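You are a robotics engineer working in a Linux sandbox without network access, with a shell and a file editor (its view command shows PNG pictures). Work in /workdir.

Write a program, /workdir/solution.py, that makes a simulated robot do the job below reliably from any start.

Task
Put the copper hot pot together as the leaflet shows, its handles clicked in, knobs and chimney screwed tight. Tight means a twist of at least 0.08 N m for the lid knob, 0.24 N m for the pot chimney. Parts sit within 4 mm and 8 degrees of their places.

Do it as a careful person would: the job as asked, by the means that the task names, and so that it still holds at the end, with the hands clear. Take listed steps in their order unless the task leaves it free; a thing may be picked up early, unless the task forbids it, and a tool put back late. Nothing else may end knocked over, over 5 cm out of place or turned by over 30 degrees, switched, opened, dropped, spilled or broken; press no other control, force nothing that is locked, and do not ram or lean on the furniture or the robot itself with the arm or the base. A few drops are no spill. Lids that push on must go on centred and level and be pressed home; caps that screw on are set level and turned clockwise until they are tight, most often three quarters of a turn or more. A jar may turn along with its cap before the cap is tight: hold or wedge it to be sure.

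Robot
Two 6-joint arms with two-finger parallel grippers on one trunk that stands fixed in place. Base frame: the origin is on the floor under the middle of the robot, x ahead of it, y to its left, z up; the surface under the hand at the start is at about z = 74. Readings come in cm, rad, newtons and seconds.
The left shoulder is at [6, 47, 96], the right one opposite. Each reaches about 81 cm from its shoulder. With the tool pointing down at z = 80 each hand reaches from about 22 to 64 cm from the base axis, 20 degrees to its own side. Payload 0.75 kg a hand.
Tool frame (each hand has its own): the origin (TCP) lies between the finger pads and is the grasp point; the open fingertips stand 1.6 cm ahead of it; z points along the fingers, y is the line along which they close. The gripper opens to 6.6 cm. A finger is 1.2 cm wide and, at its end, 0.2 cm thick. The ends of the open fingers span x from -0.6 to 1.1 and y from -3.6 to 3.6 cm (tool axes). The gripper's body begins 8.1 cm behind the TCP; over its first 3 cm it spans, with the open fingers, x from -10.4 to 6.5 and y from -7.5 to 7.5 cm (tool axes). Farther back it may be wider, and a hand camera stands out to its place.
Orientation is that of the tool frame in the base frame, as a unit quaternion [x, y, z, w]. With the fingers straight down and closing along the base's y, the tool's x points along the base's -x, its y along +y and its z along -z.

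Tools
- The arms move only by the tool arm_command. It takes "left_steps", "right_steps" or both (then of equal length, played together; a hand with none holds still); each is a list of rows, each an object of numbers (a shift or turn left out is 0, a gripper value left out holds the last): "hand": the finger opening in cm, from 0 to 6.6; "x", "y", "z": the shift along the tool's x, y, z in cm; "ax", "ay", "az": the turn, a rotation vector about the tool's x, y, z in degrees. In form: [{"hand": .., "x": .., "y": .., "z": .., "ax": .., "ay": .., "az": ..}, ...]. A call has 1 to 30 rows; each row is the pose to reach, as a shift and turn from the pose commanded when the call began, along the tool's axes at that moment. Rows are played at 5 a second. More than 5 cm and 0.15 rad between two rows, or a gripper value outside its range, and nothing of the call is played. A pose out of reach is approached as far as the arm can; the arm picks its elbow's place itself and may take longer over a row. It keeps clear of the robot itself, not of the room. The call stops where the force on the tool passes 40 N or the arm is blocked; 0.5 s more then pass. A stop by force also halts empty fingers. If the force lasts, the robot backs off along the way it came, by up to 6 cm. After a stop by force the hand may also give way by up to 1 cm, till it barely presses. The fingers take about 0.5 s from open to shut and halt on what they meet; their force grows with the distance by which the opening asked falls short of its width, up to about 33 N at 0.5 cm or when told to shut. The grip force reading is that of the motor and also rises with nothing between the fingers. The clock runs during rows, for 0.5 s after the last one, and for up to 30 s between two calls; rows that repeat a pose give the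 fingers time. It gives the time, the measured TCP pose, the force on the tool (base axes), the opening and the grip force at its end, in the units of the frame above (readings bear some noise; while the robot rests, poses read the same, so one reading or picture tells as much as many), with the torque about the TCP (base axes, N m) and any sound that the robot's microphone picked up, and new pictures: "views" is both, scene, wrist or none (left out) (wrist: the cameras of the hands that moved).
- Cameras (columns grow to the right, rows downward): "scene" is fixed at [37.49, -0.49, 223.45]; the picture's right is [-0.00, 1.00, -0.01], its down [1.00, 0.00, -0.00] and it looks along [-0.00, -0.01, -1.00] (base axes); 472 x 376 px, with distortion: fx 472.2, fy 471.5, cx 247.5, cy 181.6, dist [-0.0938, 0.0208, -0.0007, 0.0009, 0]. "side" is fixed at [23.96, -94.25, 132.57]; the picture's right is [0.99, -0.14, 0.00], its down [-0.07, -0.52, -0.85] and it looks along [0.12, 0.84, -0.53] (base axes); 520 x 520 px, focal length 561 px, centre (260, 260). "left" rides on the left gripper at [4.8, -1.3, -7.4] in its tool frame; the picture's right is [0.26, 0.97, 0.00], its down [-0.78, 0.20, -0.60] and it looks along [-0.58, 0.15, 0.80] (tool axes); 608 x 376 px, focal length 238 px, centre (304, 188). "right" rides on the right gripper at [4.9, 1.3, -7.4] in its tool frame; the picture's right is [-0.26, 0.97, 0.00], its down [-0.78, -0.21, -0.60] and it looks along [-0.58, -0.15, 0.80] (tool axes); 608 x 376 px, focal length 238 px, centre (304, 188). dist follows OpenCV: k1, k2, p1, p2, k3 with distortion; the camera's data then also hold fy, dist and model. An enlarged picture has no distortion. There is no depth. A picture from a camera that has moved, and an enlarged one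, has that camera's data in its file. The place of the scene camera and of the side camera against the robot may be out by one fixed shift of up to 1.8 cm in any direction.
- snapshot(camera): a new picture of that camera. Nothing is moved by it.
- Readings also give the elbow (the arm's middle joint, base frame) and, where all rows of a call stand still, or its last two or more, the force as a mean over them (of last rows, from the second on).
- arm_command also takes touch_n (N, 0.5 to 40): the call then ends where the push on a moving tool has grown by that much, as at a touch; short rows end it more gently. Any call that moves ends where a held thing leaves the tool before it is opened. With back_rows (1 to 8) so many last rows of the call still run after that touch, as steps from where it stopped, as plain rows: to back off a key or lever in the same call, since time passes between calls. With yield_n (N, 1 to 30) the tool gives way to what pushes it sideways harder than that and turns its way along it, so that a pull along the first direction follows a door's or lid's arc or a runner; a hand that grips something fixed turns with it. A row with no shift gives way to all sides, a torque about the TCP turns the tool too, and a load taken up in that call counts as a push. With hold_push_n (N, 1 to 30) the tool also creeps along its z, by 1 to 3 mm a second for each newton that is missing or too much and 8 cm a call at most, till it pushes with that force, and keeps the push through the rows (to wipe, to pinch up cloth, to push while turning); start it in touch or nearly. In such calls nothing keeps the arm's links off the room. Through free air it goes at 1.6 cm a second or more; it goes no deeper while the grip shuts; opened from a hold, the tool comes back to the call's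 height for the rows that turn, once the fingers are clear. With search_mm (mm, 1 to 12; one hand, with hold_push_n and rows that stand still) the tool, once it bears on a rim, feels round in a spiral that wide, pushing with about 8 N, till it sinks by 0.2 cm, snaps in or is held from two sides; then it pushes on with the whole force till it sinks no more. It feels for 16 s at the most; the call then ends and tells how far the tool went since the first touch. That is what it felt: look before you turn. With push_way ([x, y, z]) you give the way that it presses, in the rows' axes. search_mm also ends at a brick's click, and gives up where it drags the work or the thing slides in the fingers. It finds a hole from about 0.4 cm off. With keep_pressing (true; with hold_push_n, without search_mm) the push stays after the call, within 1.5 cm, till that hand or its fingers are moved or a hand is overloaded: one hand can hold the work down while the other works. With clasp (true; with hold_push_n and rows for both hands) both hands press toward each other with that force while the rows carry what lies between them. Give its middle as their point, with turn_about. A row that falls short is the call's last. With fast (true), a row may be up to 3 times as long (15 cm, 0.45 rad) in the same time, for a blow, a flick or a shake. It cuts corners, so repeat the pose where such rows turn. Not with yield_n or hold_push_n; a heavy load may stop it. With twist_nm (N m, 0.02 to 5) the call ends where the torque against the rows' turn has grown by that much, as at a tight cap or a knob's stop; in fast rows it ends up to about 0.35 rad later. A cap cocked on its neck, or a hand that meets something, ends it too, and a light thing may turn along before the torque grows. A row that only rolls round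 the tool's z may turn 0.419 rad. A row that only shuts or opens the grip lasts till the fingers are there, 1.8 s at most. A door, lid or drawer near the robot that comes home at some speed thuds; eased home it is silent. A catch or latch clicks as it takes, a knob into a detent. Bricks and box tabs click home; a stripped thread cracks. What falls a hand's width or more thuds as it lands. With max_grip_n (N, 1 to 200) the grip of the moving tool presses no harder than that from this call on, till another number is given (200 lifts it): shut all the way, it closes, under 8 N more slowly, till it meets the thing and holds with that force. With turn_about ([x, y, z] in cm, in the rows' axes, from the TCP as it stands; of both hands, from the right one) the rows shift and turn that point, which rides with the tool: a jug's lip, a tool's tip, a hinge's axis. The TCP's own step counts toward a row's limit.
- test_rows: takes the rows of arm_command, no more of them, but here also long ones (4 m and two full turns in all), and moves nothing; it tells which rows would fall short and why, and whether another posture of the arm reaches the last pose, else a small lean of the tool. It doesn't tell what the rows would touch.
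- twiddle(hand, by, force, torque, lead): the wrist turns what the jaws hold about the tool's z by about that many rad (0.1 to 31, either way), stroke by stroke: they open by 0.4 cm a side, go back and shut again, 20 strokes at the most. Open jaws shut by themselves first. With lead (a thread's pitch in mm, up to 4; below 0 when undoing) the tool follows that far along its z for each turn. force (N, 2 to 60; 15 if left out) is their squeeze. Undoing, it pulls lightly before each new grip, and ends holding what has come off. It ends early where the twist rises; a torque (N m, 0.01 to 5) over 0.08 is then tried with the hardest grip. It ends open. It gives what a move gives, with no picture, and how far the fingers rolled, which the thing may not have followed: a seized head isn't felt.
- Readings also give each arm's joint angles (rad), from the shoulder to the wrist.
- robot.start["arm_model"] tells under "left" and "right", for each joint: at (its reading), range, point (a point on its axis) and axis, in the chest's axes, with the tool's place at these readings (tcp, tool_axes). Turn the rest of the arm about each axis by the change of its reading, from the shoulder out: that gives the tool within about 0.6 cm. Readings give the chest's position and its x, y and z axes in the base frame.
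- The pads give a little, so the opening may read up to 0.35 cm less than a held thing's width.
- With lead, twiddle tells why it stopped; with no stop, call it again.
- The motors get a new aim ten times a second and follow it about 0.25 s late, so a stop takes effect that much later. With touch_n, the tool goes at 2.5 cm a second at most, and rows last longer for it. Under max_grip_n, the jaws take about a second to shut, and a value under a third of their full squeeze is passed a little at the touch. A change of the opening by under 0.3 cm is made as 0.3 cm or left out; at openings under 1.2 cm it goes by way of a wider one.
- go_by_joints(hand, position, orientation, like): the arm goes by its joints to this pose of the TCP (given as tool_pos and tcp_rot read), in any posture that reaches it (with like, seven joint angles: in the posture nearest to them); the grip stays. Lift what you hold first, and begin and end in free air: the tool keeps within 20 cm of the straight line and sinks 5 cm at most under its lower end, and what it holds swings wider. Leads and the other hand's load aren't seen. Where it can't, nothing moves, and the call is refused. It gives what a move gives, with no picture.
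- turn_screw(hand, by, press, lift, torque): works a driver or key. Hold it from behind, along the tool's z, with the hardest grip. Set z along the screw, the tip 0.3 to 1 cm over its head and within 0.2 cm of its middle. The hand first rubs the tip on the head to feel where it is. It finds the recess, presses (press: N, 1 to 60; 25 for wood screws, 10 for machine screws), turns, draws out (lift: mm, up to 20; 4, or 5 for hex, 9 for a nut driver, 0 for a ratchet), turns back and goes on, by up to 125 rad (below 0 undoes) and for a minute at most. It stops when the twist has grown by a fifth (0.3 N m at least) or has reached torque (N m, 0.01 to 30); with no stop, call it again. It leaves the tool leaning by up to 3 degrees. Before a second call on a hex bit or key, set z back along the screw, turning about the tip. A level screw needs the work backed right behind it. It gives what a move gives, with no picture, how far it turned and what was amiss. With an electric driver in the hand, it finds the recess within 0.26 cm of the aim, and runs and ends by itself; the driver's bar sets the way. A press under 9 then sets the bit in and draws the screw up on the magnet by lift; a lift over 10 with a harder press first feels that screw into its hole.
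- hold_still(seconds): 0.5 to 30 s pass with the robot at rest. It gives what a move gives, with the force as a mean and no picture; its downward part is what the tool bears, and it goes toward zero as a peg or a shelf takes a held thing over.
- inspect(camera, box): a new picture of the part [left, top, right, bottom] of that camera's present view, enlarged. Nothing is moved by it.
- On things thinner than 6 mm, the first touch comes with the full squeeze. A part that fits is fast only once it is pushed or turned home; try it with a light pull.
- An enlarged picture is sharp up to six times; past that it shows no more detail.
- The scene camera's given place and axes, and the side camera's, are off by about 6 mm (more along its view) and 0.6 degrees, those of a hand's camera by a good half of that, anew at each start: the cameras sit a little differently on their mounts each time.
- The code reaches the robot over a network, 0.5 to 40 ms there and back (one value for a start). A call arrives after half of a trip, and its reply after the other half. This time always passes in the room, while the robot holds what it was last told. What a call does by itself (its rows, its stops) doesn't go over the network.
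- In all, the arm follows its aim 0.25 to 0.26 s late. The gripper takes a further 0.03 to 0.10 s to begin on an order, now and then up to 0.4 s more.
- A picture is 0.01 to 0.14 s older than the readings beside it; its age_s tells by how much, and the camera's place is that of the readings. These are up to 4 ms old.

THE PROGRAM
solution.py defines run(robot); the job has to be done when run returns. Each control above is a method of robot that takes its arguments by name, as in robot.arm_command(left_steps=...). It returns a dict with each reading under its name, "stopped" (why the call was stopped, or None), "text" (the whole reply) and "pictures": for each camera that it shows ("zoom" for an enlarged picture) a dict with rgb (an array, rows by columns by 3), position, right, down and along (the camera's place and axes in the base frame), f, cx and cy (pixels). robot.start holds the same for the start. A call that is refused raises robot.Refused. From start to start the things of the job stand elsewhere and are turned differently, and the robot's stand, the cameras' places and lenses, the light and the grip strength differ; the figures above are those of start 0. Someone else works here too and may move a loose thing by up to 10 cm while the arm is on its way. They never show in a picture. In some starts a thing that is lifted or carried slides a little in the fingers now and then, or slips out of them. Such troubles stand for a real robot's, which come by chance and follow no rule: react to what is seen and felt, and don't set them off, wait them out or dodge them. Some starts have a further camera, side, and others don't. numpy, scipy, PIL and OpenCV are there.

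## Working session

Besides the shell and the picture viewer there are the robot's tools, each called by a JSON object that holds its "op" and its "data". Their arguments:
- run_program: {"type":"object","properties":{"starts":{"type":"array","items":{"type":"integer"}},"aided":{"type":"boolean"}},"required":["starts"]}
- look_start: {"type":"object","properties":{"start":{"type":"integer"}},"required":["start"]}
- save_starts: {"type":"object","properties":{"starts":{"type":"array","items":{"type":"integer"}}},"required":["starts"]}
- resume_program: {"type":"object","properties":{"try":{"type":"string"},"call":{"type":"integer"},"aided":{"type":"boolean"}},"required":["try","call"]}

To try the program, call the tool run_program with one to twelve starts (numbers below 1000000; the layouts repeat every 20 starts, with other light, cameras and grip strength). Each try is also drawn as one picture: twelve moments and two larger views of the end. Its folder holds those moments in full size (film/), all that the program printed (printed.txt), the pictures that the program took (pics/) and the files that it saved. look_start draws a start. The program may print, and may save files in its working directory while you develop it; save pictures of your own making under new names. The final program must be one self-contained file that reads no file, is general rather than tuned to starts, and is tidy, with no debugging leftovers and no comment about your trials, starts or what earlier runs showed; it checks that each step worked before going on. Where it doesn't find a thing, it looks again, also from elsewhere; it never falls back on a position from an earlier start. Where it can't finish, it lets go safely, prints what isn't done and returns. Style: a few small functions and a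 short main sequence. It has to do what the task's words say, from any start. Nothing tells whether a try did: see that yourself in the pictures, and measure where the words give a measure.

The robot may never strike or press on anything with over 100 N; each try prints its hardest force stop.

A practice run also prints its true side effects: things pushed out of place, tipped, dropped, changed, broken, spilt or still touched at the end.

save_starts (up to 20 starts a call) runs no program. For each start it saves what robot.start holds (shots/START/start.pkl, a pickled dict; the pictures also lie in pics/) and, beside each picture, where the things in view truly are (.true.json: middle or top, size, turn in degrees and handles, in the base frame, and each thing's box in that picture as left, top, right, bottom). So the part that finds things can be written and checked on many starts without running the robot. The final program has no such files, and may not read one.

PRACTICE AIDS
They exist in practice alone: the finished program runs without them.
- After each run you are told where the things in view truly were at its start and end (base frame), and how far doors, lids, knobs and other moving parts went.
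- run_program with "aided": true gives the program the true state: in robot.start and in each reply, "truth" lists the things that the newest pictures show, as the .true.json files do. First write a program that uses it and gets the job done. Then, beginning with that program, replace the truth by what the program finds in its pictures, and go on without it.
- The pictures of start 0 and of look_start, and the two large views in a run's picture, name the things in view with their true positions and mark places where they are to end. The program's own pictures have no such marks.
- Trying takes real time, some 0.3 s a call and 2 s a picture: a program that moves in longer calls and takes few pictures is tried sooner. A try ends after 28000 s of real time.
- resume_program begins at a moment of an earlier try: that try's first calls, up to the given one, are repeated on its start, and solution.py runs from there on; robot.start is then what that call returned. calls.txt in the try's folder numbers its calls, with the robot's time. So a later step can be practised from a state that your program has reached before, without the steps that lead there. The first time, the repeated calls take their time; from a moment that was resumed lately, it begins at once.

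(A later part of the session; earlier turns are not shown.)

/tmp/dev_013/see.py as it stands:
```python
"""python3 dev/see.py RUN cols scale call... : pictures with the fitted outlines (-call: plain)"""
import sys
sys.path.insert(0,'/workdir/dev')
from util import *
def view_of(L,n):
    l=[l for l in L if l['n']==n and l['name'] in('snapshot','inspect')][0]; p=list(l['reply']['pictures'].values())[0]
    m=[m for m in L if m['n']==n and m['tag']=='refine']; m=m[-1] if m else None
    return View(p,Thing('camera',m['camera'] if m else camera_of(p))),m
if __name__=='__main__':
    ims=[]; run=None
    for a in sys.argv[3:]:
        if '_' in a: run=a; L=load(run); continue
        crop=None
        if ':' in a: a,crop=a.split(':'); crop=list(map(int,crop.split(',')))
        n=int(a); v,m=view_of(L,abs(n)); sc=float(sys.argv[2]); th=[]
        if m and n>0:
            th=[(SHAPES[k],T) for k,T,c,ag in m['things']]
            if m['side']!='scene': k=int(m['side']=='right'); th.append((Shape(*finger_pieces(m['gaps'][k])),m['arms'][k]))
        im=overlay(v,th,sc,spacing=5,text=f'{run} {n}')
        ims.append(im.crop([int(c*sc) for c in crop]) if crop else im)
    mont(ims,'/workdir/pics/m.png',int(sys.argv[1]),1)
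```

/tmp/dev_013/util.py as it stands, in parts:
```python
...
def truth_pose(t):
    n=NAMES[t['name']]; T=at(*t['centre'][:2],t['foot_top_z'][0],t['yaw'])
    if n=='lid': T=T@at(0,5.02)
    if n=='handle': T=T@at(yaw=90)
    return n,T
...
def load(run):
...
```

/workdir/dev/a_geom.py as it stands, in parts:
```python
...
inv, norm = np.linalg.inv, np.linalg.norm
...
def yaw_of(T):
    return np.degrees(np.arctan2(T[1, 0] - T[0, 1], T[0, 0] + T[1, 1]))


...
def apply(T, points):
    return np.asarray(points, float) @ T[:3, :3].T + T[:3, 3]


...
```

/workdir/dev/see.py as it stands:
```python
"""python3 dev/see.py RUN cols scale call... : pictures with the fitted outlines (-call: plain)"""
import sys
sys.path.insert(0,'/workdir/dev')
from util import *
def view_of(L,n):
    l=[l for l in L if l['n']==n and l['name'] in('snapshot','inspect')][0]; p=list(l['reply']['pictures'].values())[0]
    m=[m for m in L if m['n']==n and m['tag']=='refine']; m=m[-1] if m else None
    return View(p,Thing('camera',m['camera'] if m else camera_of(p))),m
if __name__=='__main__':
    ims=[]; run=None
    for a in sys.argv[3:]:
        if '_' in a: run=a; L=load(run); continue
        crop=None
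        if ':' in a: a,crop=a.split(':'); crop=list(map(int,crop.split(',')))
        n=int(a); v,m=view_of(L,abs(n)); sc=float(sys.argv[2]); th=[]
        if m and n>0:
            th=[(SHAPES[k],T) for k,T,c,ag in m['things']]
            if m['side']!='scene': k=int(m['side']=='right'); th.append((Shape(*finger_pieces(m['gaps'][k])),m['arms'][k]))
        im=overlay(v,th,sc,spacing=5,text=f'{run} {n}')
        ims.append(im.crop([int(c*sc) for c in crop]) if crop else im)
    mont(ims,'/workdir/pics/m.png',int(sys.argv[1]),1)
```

```bash
cd /workdir; cat > /tmp/a.py <<'E'
import sys; sys.path.insert(0,'/workdir/dev')
from util import *
for run,a,b in(('014_start12',55,135),('014_start4',55,110)):
  L=load(run); last=None
  for l in L:
    if l['name']!='mark': last=l
    if l['tag']=='slid': print('   slid',l['n'],l['off'])
    if l['tag']=='refine' and a<=l['n']<=b and last['name']=='snapshot':
        tt={t['name']:t for t in last['reply']['truth']}
        if 'ash pan' in tt and 'copper hot pot' in tt:
            P=truth_pose(tt['copper hot pot'])[1]; A=truth_pose(tt['ash pan'])[1]; D=inv(P)@A
            E={k:T for k,T,c,ag in l['things']}; E=inv(E['pot'])@E['pan']
            if D[1,3]>-15.5: print(run,l['n'],'true',D[:3,3],'%.0f'%yaw_of(D),'nose',apply(D,(0,8,0))[:2],'tilt',tt['ash pan']['tilt'],'est nose',apply(E,(0,8,0)),'%.1f'%yaw_of(E))
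E
python3 /tmp/a.py;  python3 dev/see.py 4 5 014_start12 55:260,130,350,280 -55:260,130,350,280 68:260,130,350,280 -68:260,130,350,280 79:260,130,350,280 -79:260,130,350,280 48:260,130,350,280 -48:260,130,350,280
```

```text
014_start12 61 true [ -0.17 -14.49   0.8 ] 1 nose [-0.31 -6.49] tilt 2 est nose [ 0.   -6.63  0.95] -0.2
014_start12 65 true [ -0.17 -14.49   0.9 ] 1 nose [-0.31 -6.49] tilt 2 est nose [ 0.06 -6.69  0.79] -0.2
014_start12 68 true [ -0.07 -14.5    0.9 ] 1 nose [-0.21 -6.5 ] tilt 1 est nose [ 0.13 -6.73  0.81] -0.2
   slid 69 [ 0.22 -9.02  0.3 ]
   slid 70 [ 0.04 -8.73  0.04]
014_start12 72 true [  0.33 -15.02   1.1 ] 2 nose [ 0.05 -7.02] tilt 3 est nose [-0.02 -6.66  2.  ] 1.1
014_start12 76 true [  0.34 -14.92   0.9 ] 1 nose [ 0.2  -6.92] tilt 2 est nose [ 0.07 -6.69  0.83] -0.1
014_start12 79 true [  0.33 -15.02   0.8 ] 1 nose [ 0.19 -7.02] tilt 2 est nose [ 0.09 -6.78  0.84] -0.3
   slid 80 [-0.12 -9.32  0.35]
014_start12 82 true [  0.63 -15.05   1.4 ] 0 nose [ 0.63 -7.05] tilt 0 est nose [ 0.38 -6.61  1.46] -0.8
014_start12 84 true [  0.54 -14.94   0.8 ] 1 nose [ 0.4  -6.94] tilt 2 est nose [ 0.19 -6.59  0.84] -0.2
014_start12 87 true [  0.62 -15.15   0.8 ] 1 nose [ 0.48 -7.15] tilt 3 est nose [ 0.2  -6.74  0.83] -0.0
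   slid 88 [ 0.19 -9.19  0.32]
   slid 89 [ 0.02 -8.65  0.2 ]
014_start12 98 true [ -0.54 -15.37   0.7 ] -3 nose [-0.13 -7.38] tilt 3 est nose [-0.04 -6.67  0.72] 0.4
   slid 99 [-0.17 -8.89  0.37]
   slid 100 [-0.16 -8.77  0.18]
014_start12 106 true [ -0.45 -15.39   0.8 ] -2 nose [-0.17 -7.39] tilt 3 est nose [ 0.23 -6.72  0.83] 0.2
014_start12 109 true [ -0.43 -15.29   0.9 ] -2 nose [-0.15 -7.29] tilt 3 est nose [ 0.24 -6.7   0.88] 0.4
   slid 110 [ 0.27 -8.77  0.45]
   slid 111 [ 0.11 -8.66  0.3 ]
014_start12 113 true [ -0.66 -15.46   1.  ] -4 nose [-0.1  -7.48] tilt 2 est nose [ 0.05 -6.74  0.72] 0.6
014_start12 116 true [ -0.95 -15.42   1.1 ] -4 nose [-0.4  -7.44] tilt 2 est nose [-0.13 -6.7   0.86] 0.0
014_start12 118 true [ -0.94 -15.32   1.1 ] -4 nose [-0.38 -7.34] tilt 2 est nose [-0.12 -6.69  0.9 ] -0.0
   slid 119 [-0.21 -9.01  0.44]
   slid 120 [-0.25 -8.88  0.03]
014_start12 126 true [ -0.28 -15.38   0.8 ] -2 nose [ 0.   -7.39] tilt 3 est nose [ 0.41 -6.72  0.79] 0.1
014_start12 128 true [ -0.36 -15.27   0.8 ] -2 nose [-0.08 -7.27] tilt 3 est nose [ 0.34 -6.7   0.88] 0.4
   slid 129 [ 0.36 -8.91  0.41]
   slid 130 [ 0.22 -8.75  0.25]
014_start12 132 true [ -0.67 -15.33   1.  ] -3 nose [-0.25 -7.34] tilt 3 est nose [-0.02 -6.8   0.77] 0.3
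014_start12 134 true [ -0.96 -15.2    0.9 ] -3 nose [-0.54 -7.21] tilt 2 est nose [-0.18 -6.72  0.73] 0.0
   slid 138 [-0.32 -9.19  0.23]
   slid 139 [-0.39 -8.76  0.08]
014_start4 73 true [  0.16 -14.7    0.7 ] 0 nose [ 0.16 -6.7 ] tilt 3 est nose [ 0.22 -6.65  0.77] -0.2
014_start4 77 true [  0.18 -14.6    0.8 ] 0 nose [ 0.18 -6.6 ] tilt 3 est nose [ 0.19 -6.52  0.89] -0.2
014_start4 79 true [  0.07 -14.69   0.8 ] 0 nose [ 0.07 -6.69] tilt 3 est nose [ 0.11 -6.63  0.85] -0.2
   slid 80 [-0.11 -9.3   0.39]
014_start4 82 true [ -0.09 -14.7    0.9 ] -2 nose [ 0.19 -6.7 ] tilt 2 est nose [ 0.19 -6.6   0.91] -0.4
014_start4 86 true [ -0.09 -14.7    1.  ] -1 nose [ 0.05 -6.7 ] tilt 2 est nose [ 0.14 -6.59  0.95] -0.5
014_start4 89 true [ -0.   -14.81   0.8 ] -1 nose [ 0.13 -6.81] tilt 2 est nose [ 0.21 -6.72  0.77] -0.3
   slid 90 [-0.05 -9.29  0.4 ]
014_start4 92 true [  0.08 -14.92   0.8 ] -1 nose [ 0.22 -6.92] tilt 2 est nose [ 0.27 -6.75  0.74] -0.3
014_start4 96 true [  0.19 -14.83   1.  ] -1 nose [ 0.33 -6.84] tilt 2 est nose [ 0.33 -6.63  0.95] -0.4
014_start4 99 true [  0.09 -14.82   0.8 ] -1 nose [ 0.23 -6.82] tilt 2 est nose [ 0.19 -6.64  0.77] -0.0
   slid 100 [-0.03 -9.34  0.39]
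014_start4 102 true [ -0.1 -14.8   0.8] -1 nose [ 0.04 -6.8 ] tilt 2 est nose [ 0.01 -6.73  0.73] -0.4
014_start4 104 true [ -0.09 -14.7    0.9 ] -1 nose [ 0.05 -6.7 ] tilt 2 est nose [ 0.03 -6.61  0.85] -0.4
014_start4 106 true [  0.01 -14.71   0.9 ] -1 nose [ 0.15 -6.71] tilt 2 est nose [ 0.06 -6.61  0.82] -0.4
   slid 107 [-0.24 -8.86  0.43]
   slid 108 [-0.05 -8.11  0.41]
   slid 109 [-0.14 -6.02  0.37]
   slid 110 [-0.02 -3.01  0.28]
   slid 111 [-0.   -1.06  0.12]
   slid 112 [-0.01  0.21 -0.01]
```

View /workdir/pics/m.png

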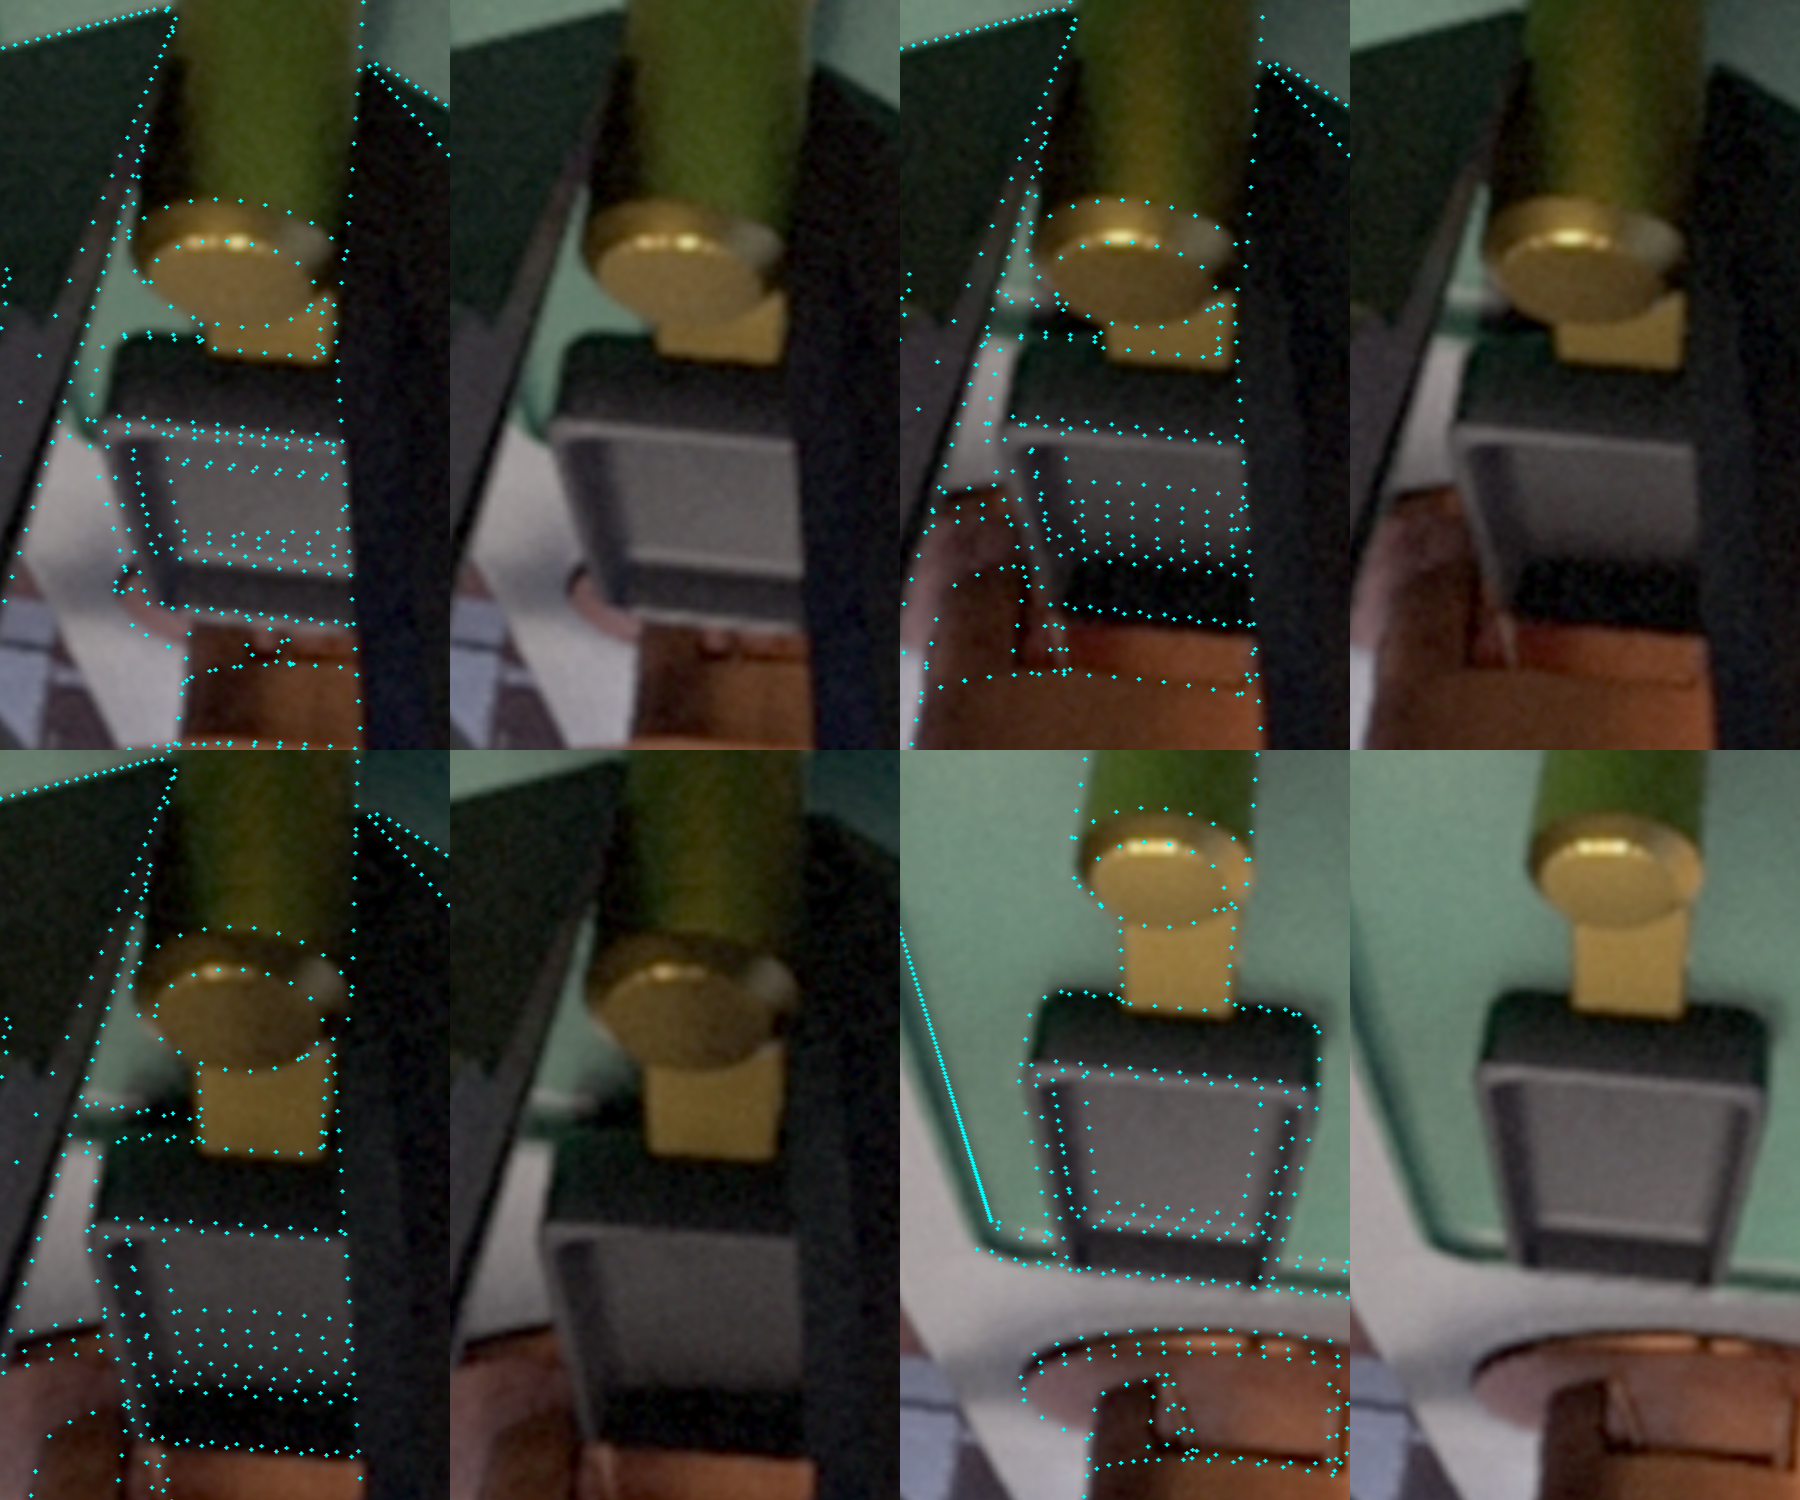

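```bash
cd /workdir; ls; ls dev; wc -l dev/*.py
```

```text
dev
mont.py
pics
runs
shots
solution.py
start0
__pycache__
a_geom.py
b.sh
b_shapes.py
build.py
c_vision.py
cal_a.pkl
cal_b.pkl
d_arm.py
e_world.py
f_survey.py
fake.py
g_plan.py
h_moves.py
hooks.py
i_steps.py
lagdata.pkl
log.py
mounts.pkl
old
p_probe3.py
plot.py
see.py
t1.py
t2.py
t3.py
t4.py
t5.py
t6.py
util.py
z_main.py
z_res.py
  155 dev/a_geom.py
   53 dev/b_shapes.py
    3 dev/build.py
  149 dev/c_vision.py
  184 dev/d_arm.py
  183 dev/e_world.py
  138 dev/f_survey.py
   57 dev/fake.py
   99 dev/g_plan.py
  176 dev/h_moves.py
   84 dev/hooks.py
  233 dev/i_steps.py
   35 dev/log.py
   27 dev/p_probe3.py
   19 dev/plot.py
   21 dev/see.py
   14 dev/t1.py
   26 dev/t2.py
   35 dev/t3.py
   14 dev/t4.py
   21 dev/t5.py
   35 dev/t6.py
   46 dev/util.py
   10 dev/z_main.py
    7 dev/z_res.py
 1824 total
```

```bash
cd /workdir/dev; cat a_geom.py b_shapes.py c_vision.py
```

```text
import copy
from collections import namedtuple

import cv2
import numpy as np
from scipy.linalg import block_diag
from scipy.spatial.transform import Rotation

inv, norm = np.linalg.inv, np.linalg.norm
chance = np.random.default_rng(0)


class Mishap(Exception):
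    """Something did not go as expected; the step has to be looked at afresh."""


# ---------------------------------------------------------------- poses (cm, degrees)

def pose(shift=(0, 0, 0), turn=(0, 0, 0)):
    """A rigid motion, or rows of them for rows of shifts and turns."""
    shift, turn = np.broadcast_arrays(shift, turn)
    T = np.tile(np.eye(4), shift.shape[:-1] + (1, 1))
    T[..., :3, :3], T[..., :3, 3] = Rotation.from_rotvec(np.radians(turn)).as_matrix(), shift
    return T


def at(x=0., y=0., z=0., yaw=0.):
    return pose((x, y, z), (0, 0, yaw))


def upright(T, z):
    return at(*T[:2, 3], z, yaw_of(T))


def turn_of(T):
    return np.degrees(Rotation.from_matrix(T[:3, :3]).as_rotvec())


def yaw_of(T):
    return np.degrees(np.arctan2(T[1, 0] - T[0, 1], T[0, 0] + T[1, 1]))


def tilt_of(T):
    return np.degrees(np.arccos(np.clip(T[2, 2], -1, 1)))


def wrap(angle, period=360.):
    return (angle + period / 2) % period - period / 2


def apply(T, points):
    return np.asarray(points, float) @ T[:3, :3].T + T[:3, 3]


def frame_of(axes, origin):
    return pose(origin, Rotation.from_matrix(np.array(axes).T).as_rotvec(degrees=True))


def gap_between(T, goal):
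    """Shifts (cm) and turns (rad) along the world's axes that lead from poses to their goals."""
    turn = goal[..., :3, :3] @ np.swapaxes(T[..., :3, :3], -1, -2)
    return np.concatenate([goal[..., :3, 3] - T[..., :3, 3], Rotation.from_matrix(turn).as_rotvec()], -1)


def adjoint(T):
    """Takes a small motion along and about the axes of T to one along and about those of the world."""
    R = T[:3, :3]
    return np.block([[R, np.radians(np.cross(T[:3, 3], R.T).T)], [np.zeros((3, 3)), R]])


def hand_pose(place, heading=0., pitch=0.):
    """The tool pointing down, its camera looking along heading, and its fingers swung that way by pitch."""
    return at(*place, heading) @ pose(turn=(0, 180 - pitch, 0))


def lattice(*axes):
    return np.stack(np.meshgrid(*axes, indexing="ij"), -1).reshape(-1, len(axes))


def span(half, step):
    n = int(np.ceil(half / step))
    return np.arange(-n, n + 1) * step


# ---------------------------------------------------------------- meshes

def skin(rings, closed=True):
    """Triangles between successive rings of points."""
    m, n = rings.shape[:2]
    i, j = np.mgrid[:m - 1, :n if closed else n - 1].reshape(2, -1)
    a, b = i * n + j, i * n + (j + 1) % n
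    return rings.reshape(-1, 3), np.r_[np.c_[a, b, b + n], np.c_[a, b + n, a + n]]


def lathe(profile, n=40, arc=None, spread=(0, 0)):
    """Turns (radius, height) points about z; spread pulls the quarters apart to a rounded rectangle."""
    angle = np.radians(np.linspace(*arc, n) if arc else (np.arange(n) + .5) * 360 / n)
    way = np.c_[np.cos(angle), np.sin(angle)]
    rings = [np.c_[max(r, 1e-3) * way + np.sign(way) * spread, np.full(n, z)] for r, z in profile]
    return skin(np.array(rings), closed=not arc)


def loft(*outlines):
    """Closed body through convex outlines of equal length."""
    rings = np.array(outlines, float)
    ends = [1e-3 * ring + .999 * ring.mean(0) for ring in rings[[0, -1]]]
    return skin(np.array([ends[0], *rings, ends[1]]))


def plate(outline, y0, y1):
    return loft(*[[(x, y, z) for x, z in outline] for y in (y0, y1)])


def box(x0, x1, y0, y1, z0, z1):
    return plate([(x0, z0), (x1, z0), (x1, z1), (x0, z1)], y0, y1)


def wire(path, radius, n=20):
    """Round bar along a path of (x, z) points."""
    path = np.array([(x, 0, z) for x, z in path])
    along = np.gradient(path, np.r_[0, np.cumsum(norm(np.diff(path, axis=0), axis=1))], axis=0)
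    side = np.cross(along / norm(along, axis=1, keepdims=True), (0, 1, 0))
    angle = np.arange(n)[:, None] * 2 * np.pi / n
    return loft(*(path[:, None] + radius * (side[:, None] * np.cos(angle) + np.sin(angle) * (0, 1, 0))))


def put(piece, T):
    return apply(T, piece[0]), piece[1]


class Shape:
    """A mesh with its edges; those that are creases or outlines show in pictures."""

    def __init__(self, *pieces):
        first = np.cumsum([0] + [len(v) for v, _ in pieces])
        self.points = np.vstack([v for v, _ in pieces])
        self.faces = np.vstack([f + k for (_, f), k in zip(pieces, first)])
        a, b, c = self.points[self.faces.T]
        normal = np.cross(b - a, c - a)
        normal /= norm(normal, axis=1, keepdims=True) + 1e-15
        sides = np.sort(self.faces[:, [0, 1, 1, 2, 2, 0]].reshape(-1, 2), axis=1)
        self.edges, one = np.unique(sides, axis=0, return_index=True)
        other = len(sides) - 1 - np.unique(sides[::-1], axis=0, return_index=True)[1]
        self.normals = normal[one // 3], normal[other // 3]
        self.crease = (one == other) | ((self.normals[0] * self.normals[1]).sum(1) < .93)
        a, b = self.points[self.edges.T]
        cloud = np.vstack([a + share * (b - a) for share in np.linspace(0, 1, 9)])
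        self.cloud = cloud[np.unique(np.round(cloud / .8), axis=0, return_index=True)[1]]
        self.middle = (self.points.min(0) + self.points.max(0)) / 2
        self.radius = norm(self.points - self.middle, axis=1).max()

    def lines(self, eye):
        sight = self.points[self.edges[:, 0]] - eye
        one, other = [(n * sight).sum(1) for n in self.normals]
        return self.edges[self.crease | (one * other < 0)]


# ---------------------------------------------------------------- the kit (each shape stands on z = 0)

def pot_shape():
    """The handles lie along x; the door faces -y."""
    pieces = [lathe([(0, 0), (7.98, 0), (7.98, .4), (7.78, .6), (0, .6)], 64),
              lathe([(5.38, .6), (5.38, 2.95)], arc=(-58, 238)),
              lathe([(5.38, 2.95), (5.38, 5.05), (7.58, 5.56), (9.64, 7.46), (9.94, 11.15), (10.35, 11.15),
                     (10.35, 11.9), (10.09, 11.9), (10.09, 11.48), (9.59, 11.48), (9.19, 7.5), (7.65, 5.95),
                     (3.68, 5.95), (3.68, 13.03), (3.03, 13.03), (3.03, 14.5), (2.76, 14.5), (2.76, 8.38),
                     (2.14, 8.38), (2.14, 8.1)], 64)]
    socket = lathe([(.8, 9.6), (.8, 10.96), (.5, 10.96), (.38, 10.85), (.38, 9.6)], 24)
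    for s in (1, -1):
        pieces += [box(s * 2.32, s * 2.57, -5.95, 3.6, .6, 1.1), box(s * 9.8, s * 12.25, -3.09, 3.09, 9.17, 9.6),
                   box(s * 9.14, s * 10.3, -.27, .27, 11.48, 12.38), *[put(socket, at(s * 11.43, y)) for y in (2.2, -2.2)]]
        ribs = box(3.6, 4.5, s * .19, s * .43, 5.95, 10.4), box(8.6, 9.5, s * .19, s * .43, 8, 10.47)
        pieces += [put(rib, at(yaw=yaw)) for rib in ribs for yaw in (45, 135, 225, 315)]
    return Shape(*pieces)


def finger_pieces(gap):
    """Blades and knuckles of the two fingers, in the tool's frame."""
    def slab(*levels):
        return loft(*[[(a, .168 - .101 * z, z), (b, .168 - .101 * z, z), (b, y, z), (a, y, z)] for a, b, y, z in levels])

    pieces = [slab((-.13, .85, .16, 1.6), (-2.47, 2.11, 3.03, -4.8)), slab((-2.47, 2.11, 3.03, -4.8), (-2, 2.3, 3, -7.4)),
              put(lathe([(0, .7), (1, .7), (1, 2.7), (0, 2.7)], 24), pose((1.82, 0, -5.03), (-90, 0, 0)))]
    return [((v + (0, gap / 2, 0)) * (1, s, 1), f) for v, f in pieces for s in (1, -1)]


BEND = [(2.2, 0), (2.2, 1)] + [(.93 + 1.27 * np.cos(a), 3.98 + 1.27 * np.sin(a)) for a in np.linspace(0, np.pi / 2, 7)]
SHAPES = {
    "pot": pot_shape(),
    "tray": Shape(lathe([(1.4, 0), (1.4, .84), (1.15, .84), (.9, .4)], 32, spread=(15.54, 14.55))),
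    "pan": Shape(put(lathe([(0, 0), (.55, 0), (.7, .15), (.7, 1.3), (.45, 1.3), (.45, .4)], 24, spread=(1.5, 3.71)), at(0, 3.59)),
                 box(-.75, .75, -8.08, -.8, .02, .22),
                 put(lathe([(.8, .22), (.8, 2.85), (.6, 3.05), (0, 3.05)], 24), at(0, -7.26))),
    "grate": Shape(lathe([(1.8, 0), (2.6, 0), (2.6, .43), (1.8, .43), (1.8, 0)]),
                   lathe([(.48, .43), (.48, 8.04), (.33, 8.19), (0, 8.19)], 24),
                   *[put(box(-1.82, 1.82, -.3, .3, 0, .43), at(yaw=yaw)) for yaw in (0, 60, 120)]),
    "charcoal": Shape(lathe([(0, 0), (2.05, 0), (2.05, 7.5), (0, 7.5)], 6), lathe([(.58, 7.5), (.58, 7.51)], 24)),
    "divider": Shape(plate([(-2.7, 0), (.7, 0), (2.7, 1.95), (2.7, 5.1), (-2.7, 5.1)], -.13, .13)),
    "handle": Shape(wire(BEND + [(-x, z) for x, z in BEND[::-1]], .39)),
    "lid": Shape(lathe([(9.96, 0), (9.96, .2), (5.53, 1.26), (3.9, 1.63), (3.21, 1.6), (3.21, 1.4), (9.96, 0)], arc=(-177.7, -2.3)),
                 put(lathe([(1.01, .8), (1.01, 1.5), (.28, 1.5), (.28, 2.97), (.18, 3.07), (0, 3.07)], 24), at(0, -6.46))),
    "knob": Shape(lathe([(0, 0), (.98, 0), (.98, 1.05), (1.38, 1.45), (1.38, 2.22), (.9, 2.58), (0, 2.58)], 32)),
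    "chimney": Shape(lathe([(3.2, 0), (3.68, 0), (3.68, .36), (3.45, .36), (3.43, 1.5), (2.53, 4.9), (2.53, 6.33),
                            (2.08, 6.33), (2.08, 7.35), (1.85, 7.35), (1.85, 5), (3.2, 1.5), (3.2, 0)])),
    "pipe": Shape(lathe([(2.28, 0), (2.53, 0), (2.53, 4.98), (2.28, 4.98), (2.28, 0)])),
    "cap": Shape(lathe([(0, 0), (2.03, 0), (2.03, .75), (2.78, .75), (2.78, .88), (1.19, 1.4), (.55, 1.47), (.55, 2),
                        (.88, 2.18), (.88, 3.17), (.59, 3.38), (0, 3.38)])),
}


# ---------------------------------------------------------------- pictures

def camera_of(picture):
    return frame_of([picture[k] for k in ("right", "down", "along")], picture["position"])


class View:
    """A picture with its colour gradients; eye is the camera that took it."""

    def __init__(self, picture, eye, offset=np.eye(4)):
        self.rgb, self.eye, self.offset = np.ascontiguousarray(picture["rgb"], np.uint8), eye, offset
        self.f, self.centre = picture["f"], np.array([picture["cx"], picture["cy"]]) - .5
        self.size = np.array(self.rgb.shape[1::-1])
        if "dist" in picture:
            lens = [np.array([[self.f, 0, self.centre[0]], [0, fy, self.centre[1]], [0, 0, 1]])
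                    for fy in (picture["fy"], self.f)]
            self.rgb = cv2.undistort(self.rgb, lens[0], np.array(picture["dist"], float), None, lens[1])
        self.light = cv2.GaussianBlur(np.log(self.rgb.astype(np.float32) + 25), (0, 0), 1.)
        self.dx, self.dy = [cv2.Sobel(self.light, cv2.CV_32F, *d, scale=1 / 8) for d in ((1, 0), (0, 1))]
        self.grain, self.fields = max(float(np.median(norm(self.dx, axis=2))), .002), {}

    @property
    def camera(self):
        return self.eye.pose @ self.offset

    def pixels(self, local):
        return self.f * local[..., :2] / np.maximum(local[..., 2:], .1) + self.centre.astype(local.dtype)

    def project(self, points):
        return self.pixels(apply(inv(self.camera), points))

    def hidden(self, local, solids):
        """Which points (camera frame) lie behind a face of the solids."""
        uv, covered = self.pixels(local).astype(np.float32), np.zeros(len(local), bool)
        for corners in solids if len(local) else ():
            corners = corners[(corners[..., 2].min(1) > .3) & (corners[..., 2].min(1) < local[:, 2].max())]
            flat = self.pixels(corners)
            low, high = flat.min(1).astype(np.float32), flat.max(1).astype(np.float32)
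            near = np.flatnonzero(((low < uv.max(0)) & (high > uv.min(0))).all(1))
            left = np.flatnonzero(~covered)
            u, v = uv[left, :1], uv[left, 1:]
            i, k = np.nonzero((u > low[near, 0]) & (u < high[near, 0]) & (v > low[near, 1]) & (v < high[near, 1]))
            i, k = left[i], near[k]
            d = flat[k] - uv[i, None]
            share = d[:, [1, 2, 0], 0] * d[:, [2, 0, 1], 1] - d[:, [1, 2, 0], 1] * d[:, [2, 0, 1], 0]
            share /= share.sum(1, keepdims=True) + 1e-12
            nearness = (share / corners[k, :, 2]).sum(1)
            covered[i[(share > 1e-6).all(1) & (nearness * (local[i, 2] - .06) > 1)]] = True
        return covered

    def solid(self, shape, T):
        return apply(inv(self.camera) @ T, shape.points)[shape.faces]

    def outline(self, shape, T, solids, spacing=5.):
        """Visible points on a shape's lines, each with a second one a little farther along, in the shape's frame."""
        seen = inv(self.camera) @ T
        lines = shape.points[shape.lines(inv(seen)[:3, 3])]
        lines = lines[apply(seen, lines)[..., 2].min(1) > 1]
        length = np.minimum(norm(np.diff(self.pixels(apply(seen, lines)), axis=1)[:, 0], axis=1), 1000)
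        total = np.r_[0, np.cumsum(length)]
        places = np.arange(spacing / 2, total[-1], spacing)
        k = np.searchsorted(total, places) - 1
        along = lines[k, 1] - lines[k, 0]
        points = lines[k, 0] + along * ((places - total[k]) / length[k])[:, None]
        marks = np.stack([points, points + .05 * along / norm(along, axis=1, keepdims=True)], 1)
        uv = self.pixels(apply(seen, points))
        marks = marks[((uv > 4) & (uv < self.size - 5)).all(1)]
        return marks[~self.hidden(apply(seen, marks[:, 0]), solids)]

    def trace(self, marks):
        """The pixels of marks (camera frame), and the normals of their lines there."""
        uv = self.pixels(marks)
        along = uv[..., 1, :] - uv[..., 0, :]
        normal = np.stack([-along[..., 1], along[..., 0]], -1)
        return uv[..., 0, :], normal / (np.hypot(normal[..., :1], normal[..., 1:]) + 1e-9)

    def edges_across(self, uv, normal, reach):
        """The clearest picture edges along each normal: their offsets and their strengths (0 to 1)."""
        steps = np.arange(-reach - 1, reach + 2)
        along = normal[:, ::-1] * (1, -1)
        gx = gy = 0
        for side in (-2, 0, 2):
            grid = ((uv + side * along)[:, None] + steps[:, None] * normal[:, None]).astype(np.float32)
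            gx = gx + cv2.remap(self.dx, grid, None, cv2.INTER_LINEAR) / 3
            gy = gy + cv2.remap(self.dy, grid, None, cv2.INTER_LINEAR) / 3
        across, aslant = [norm(gx * w[:, :1, None] + gy * w[:, 1:, None], axis=2) for w in (normal, along)]
        before, here, after = across[:, :-2], across[:, 1:-1], across[:, 2:]
        height = np.where((here > before) & (here >= after), np.maximum(here - 2 * aslant[:, 1:-1], 0), 0)
        offset = steps[1:-1] + np.clip((after - before) / (2 * np.maximum(2 * here - before - after, 1e-9)), -.5, .5)
        best = np.argsort(-height, axis=1)[:, :2 + reach // 2]
        height = np.take_along_axis(height, best, 1) / self.grain
        return np.take_along_axis(offset, best, 1), height ** 2 / (height ** 2 + 9) * (height / (height + 6)) ** .5

    def field(self, blur):
        """The way that the picture's edges run near each pixel, as the cosine and sine of twice its angle."""
        if blur not in self.fields:
            xx, yy, xy = (self.dx ** 2).sum(2), (self.dy ** 2).sum(2), (self.dx * self.dy).sum(2)
            field = np.dstack([xx - yy, 2 * xy]) / (xx + yy + (4 * self.grain) ** 2)[..., None]
            field = cv2.GaussianBlur(field, (0, 0), blur) * max(1., .7 * blur)
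            field /= np.maximum(1, norm(field, axis=2, keepdims=True))
            self.fields[blur] = np.pad(field, ((1, 1), (1, 1), (0, 0)))
        return self.fields[blur]

    def agreement(self, marks, poses, blur=1., most=300):
        """How well the marks' lines meet picture edges (up to 1), for each of these poses of their frame."""
        if len(marks) < 6:
            return np.zeros(len(poses))
        marks, scores = marks[::len(marks) // most + 1].reshape(-1, 3).astype(np.float32), []
        seen = (inv(self.camera) @ poses).astype(np.float32)
        for batch in np.array_split(seen, len(seen) * len(marks) // 100000 + 1):
            local = marks @ batch[:, :3, :3].transpose(0, 2, 1) + batch[:, None, :3, 3]
            uv, normal = self.trace(local.reshape(len(batch), -1, 2, 3))
            u, v = [np.clip(uv[..., k] + 1.5, 0, self.size[k] + 1).astype(int) for k in (0, 1)]
            field, nx, ny = self.field(blur)[v, u], normal[..., 0], normal[..., 1]
            scores.append((field[..., 0] * (nx * nx - ny * ny) + 2 * field[..., 1] * nx * ny).mean(1))
        return np.concatenate(scores)

    def search(self, marks, T, doubt, count=1500):
        """The motion in the frame of T, within its doubt (a covariance), that lays the marks best on the picture."""
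        root, best = np.linalg.cholesky(doubt), np.zeros((1, 6))
        for share, blur in ((1.2, 5.), (.4, 3.), (.2, 2.), (.08, 1.)):
            tries = np.r_[best, best[chance.integers(len(best), size=count)] + share * chance.normal(size=(count, 6))]
            steps = tries @ root.T
            score = self.agreement(marks, T @ pose(steps[:, :3], steps[:, 3:]), blur) - .002 * (tries ** 2).sum(1)
            best = tries[np.argsort(-score)[:count // 50]]
        return root @ best[0]

    def evidence(self, marks, T, reach):
        """For each mark: how it moves across its line with a motion in the frame of T, and the edges near it."""
        seen = inv(self.camera) @ T
        local = apply(seen, marks)
        uv, normal = self.trace(local)
        depth = np.maximum(local[:, 0, 2:], .5)
        pull = np.c_[normal, -(normal * local[:, 0, :2]).sum(1, keepdims=True) / depth] * self.f / depth @ seen[:3, :3]
        return np.c_[pull, np.radians(np.cross(marks[:, 0], pull))], *self.edges_across(uv, normal, reach)


def settle(J, offsets, strength, known, guess, widths):
    """Least squares in which each point takes the edges near it, more and more narrowly."""
    x = np.zeros(J.shape[1])
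    for width in widths:
        liking = strength * np.exp(-.5 * ((offsets - (J @ x)[:, None]) / width) ** 2)
        total = liking.sum(1) + 1e-9
        weight = total / (total + .25) / (4 * width) ** 2
        information = J.T @ (J * weight[:, None]) + known
        x = np.linalg.solve(information, J.T @ (weight * (liking * offsets).sum(1) / total) + known @ guess)
    return x, information
```

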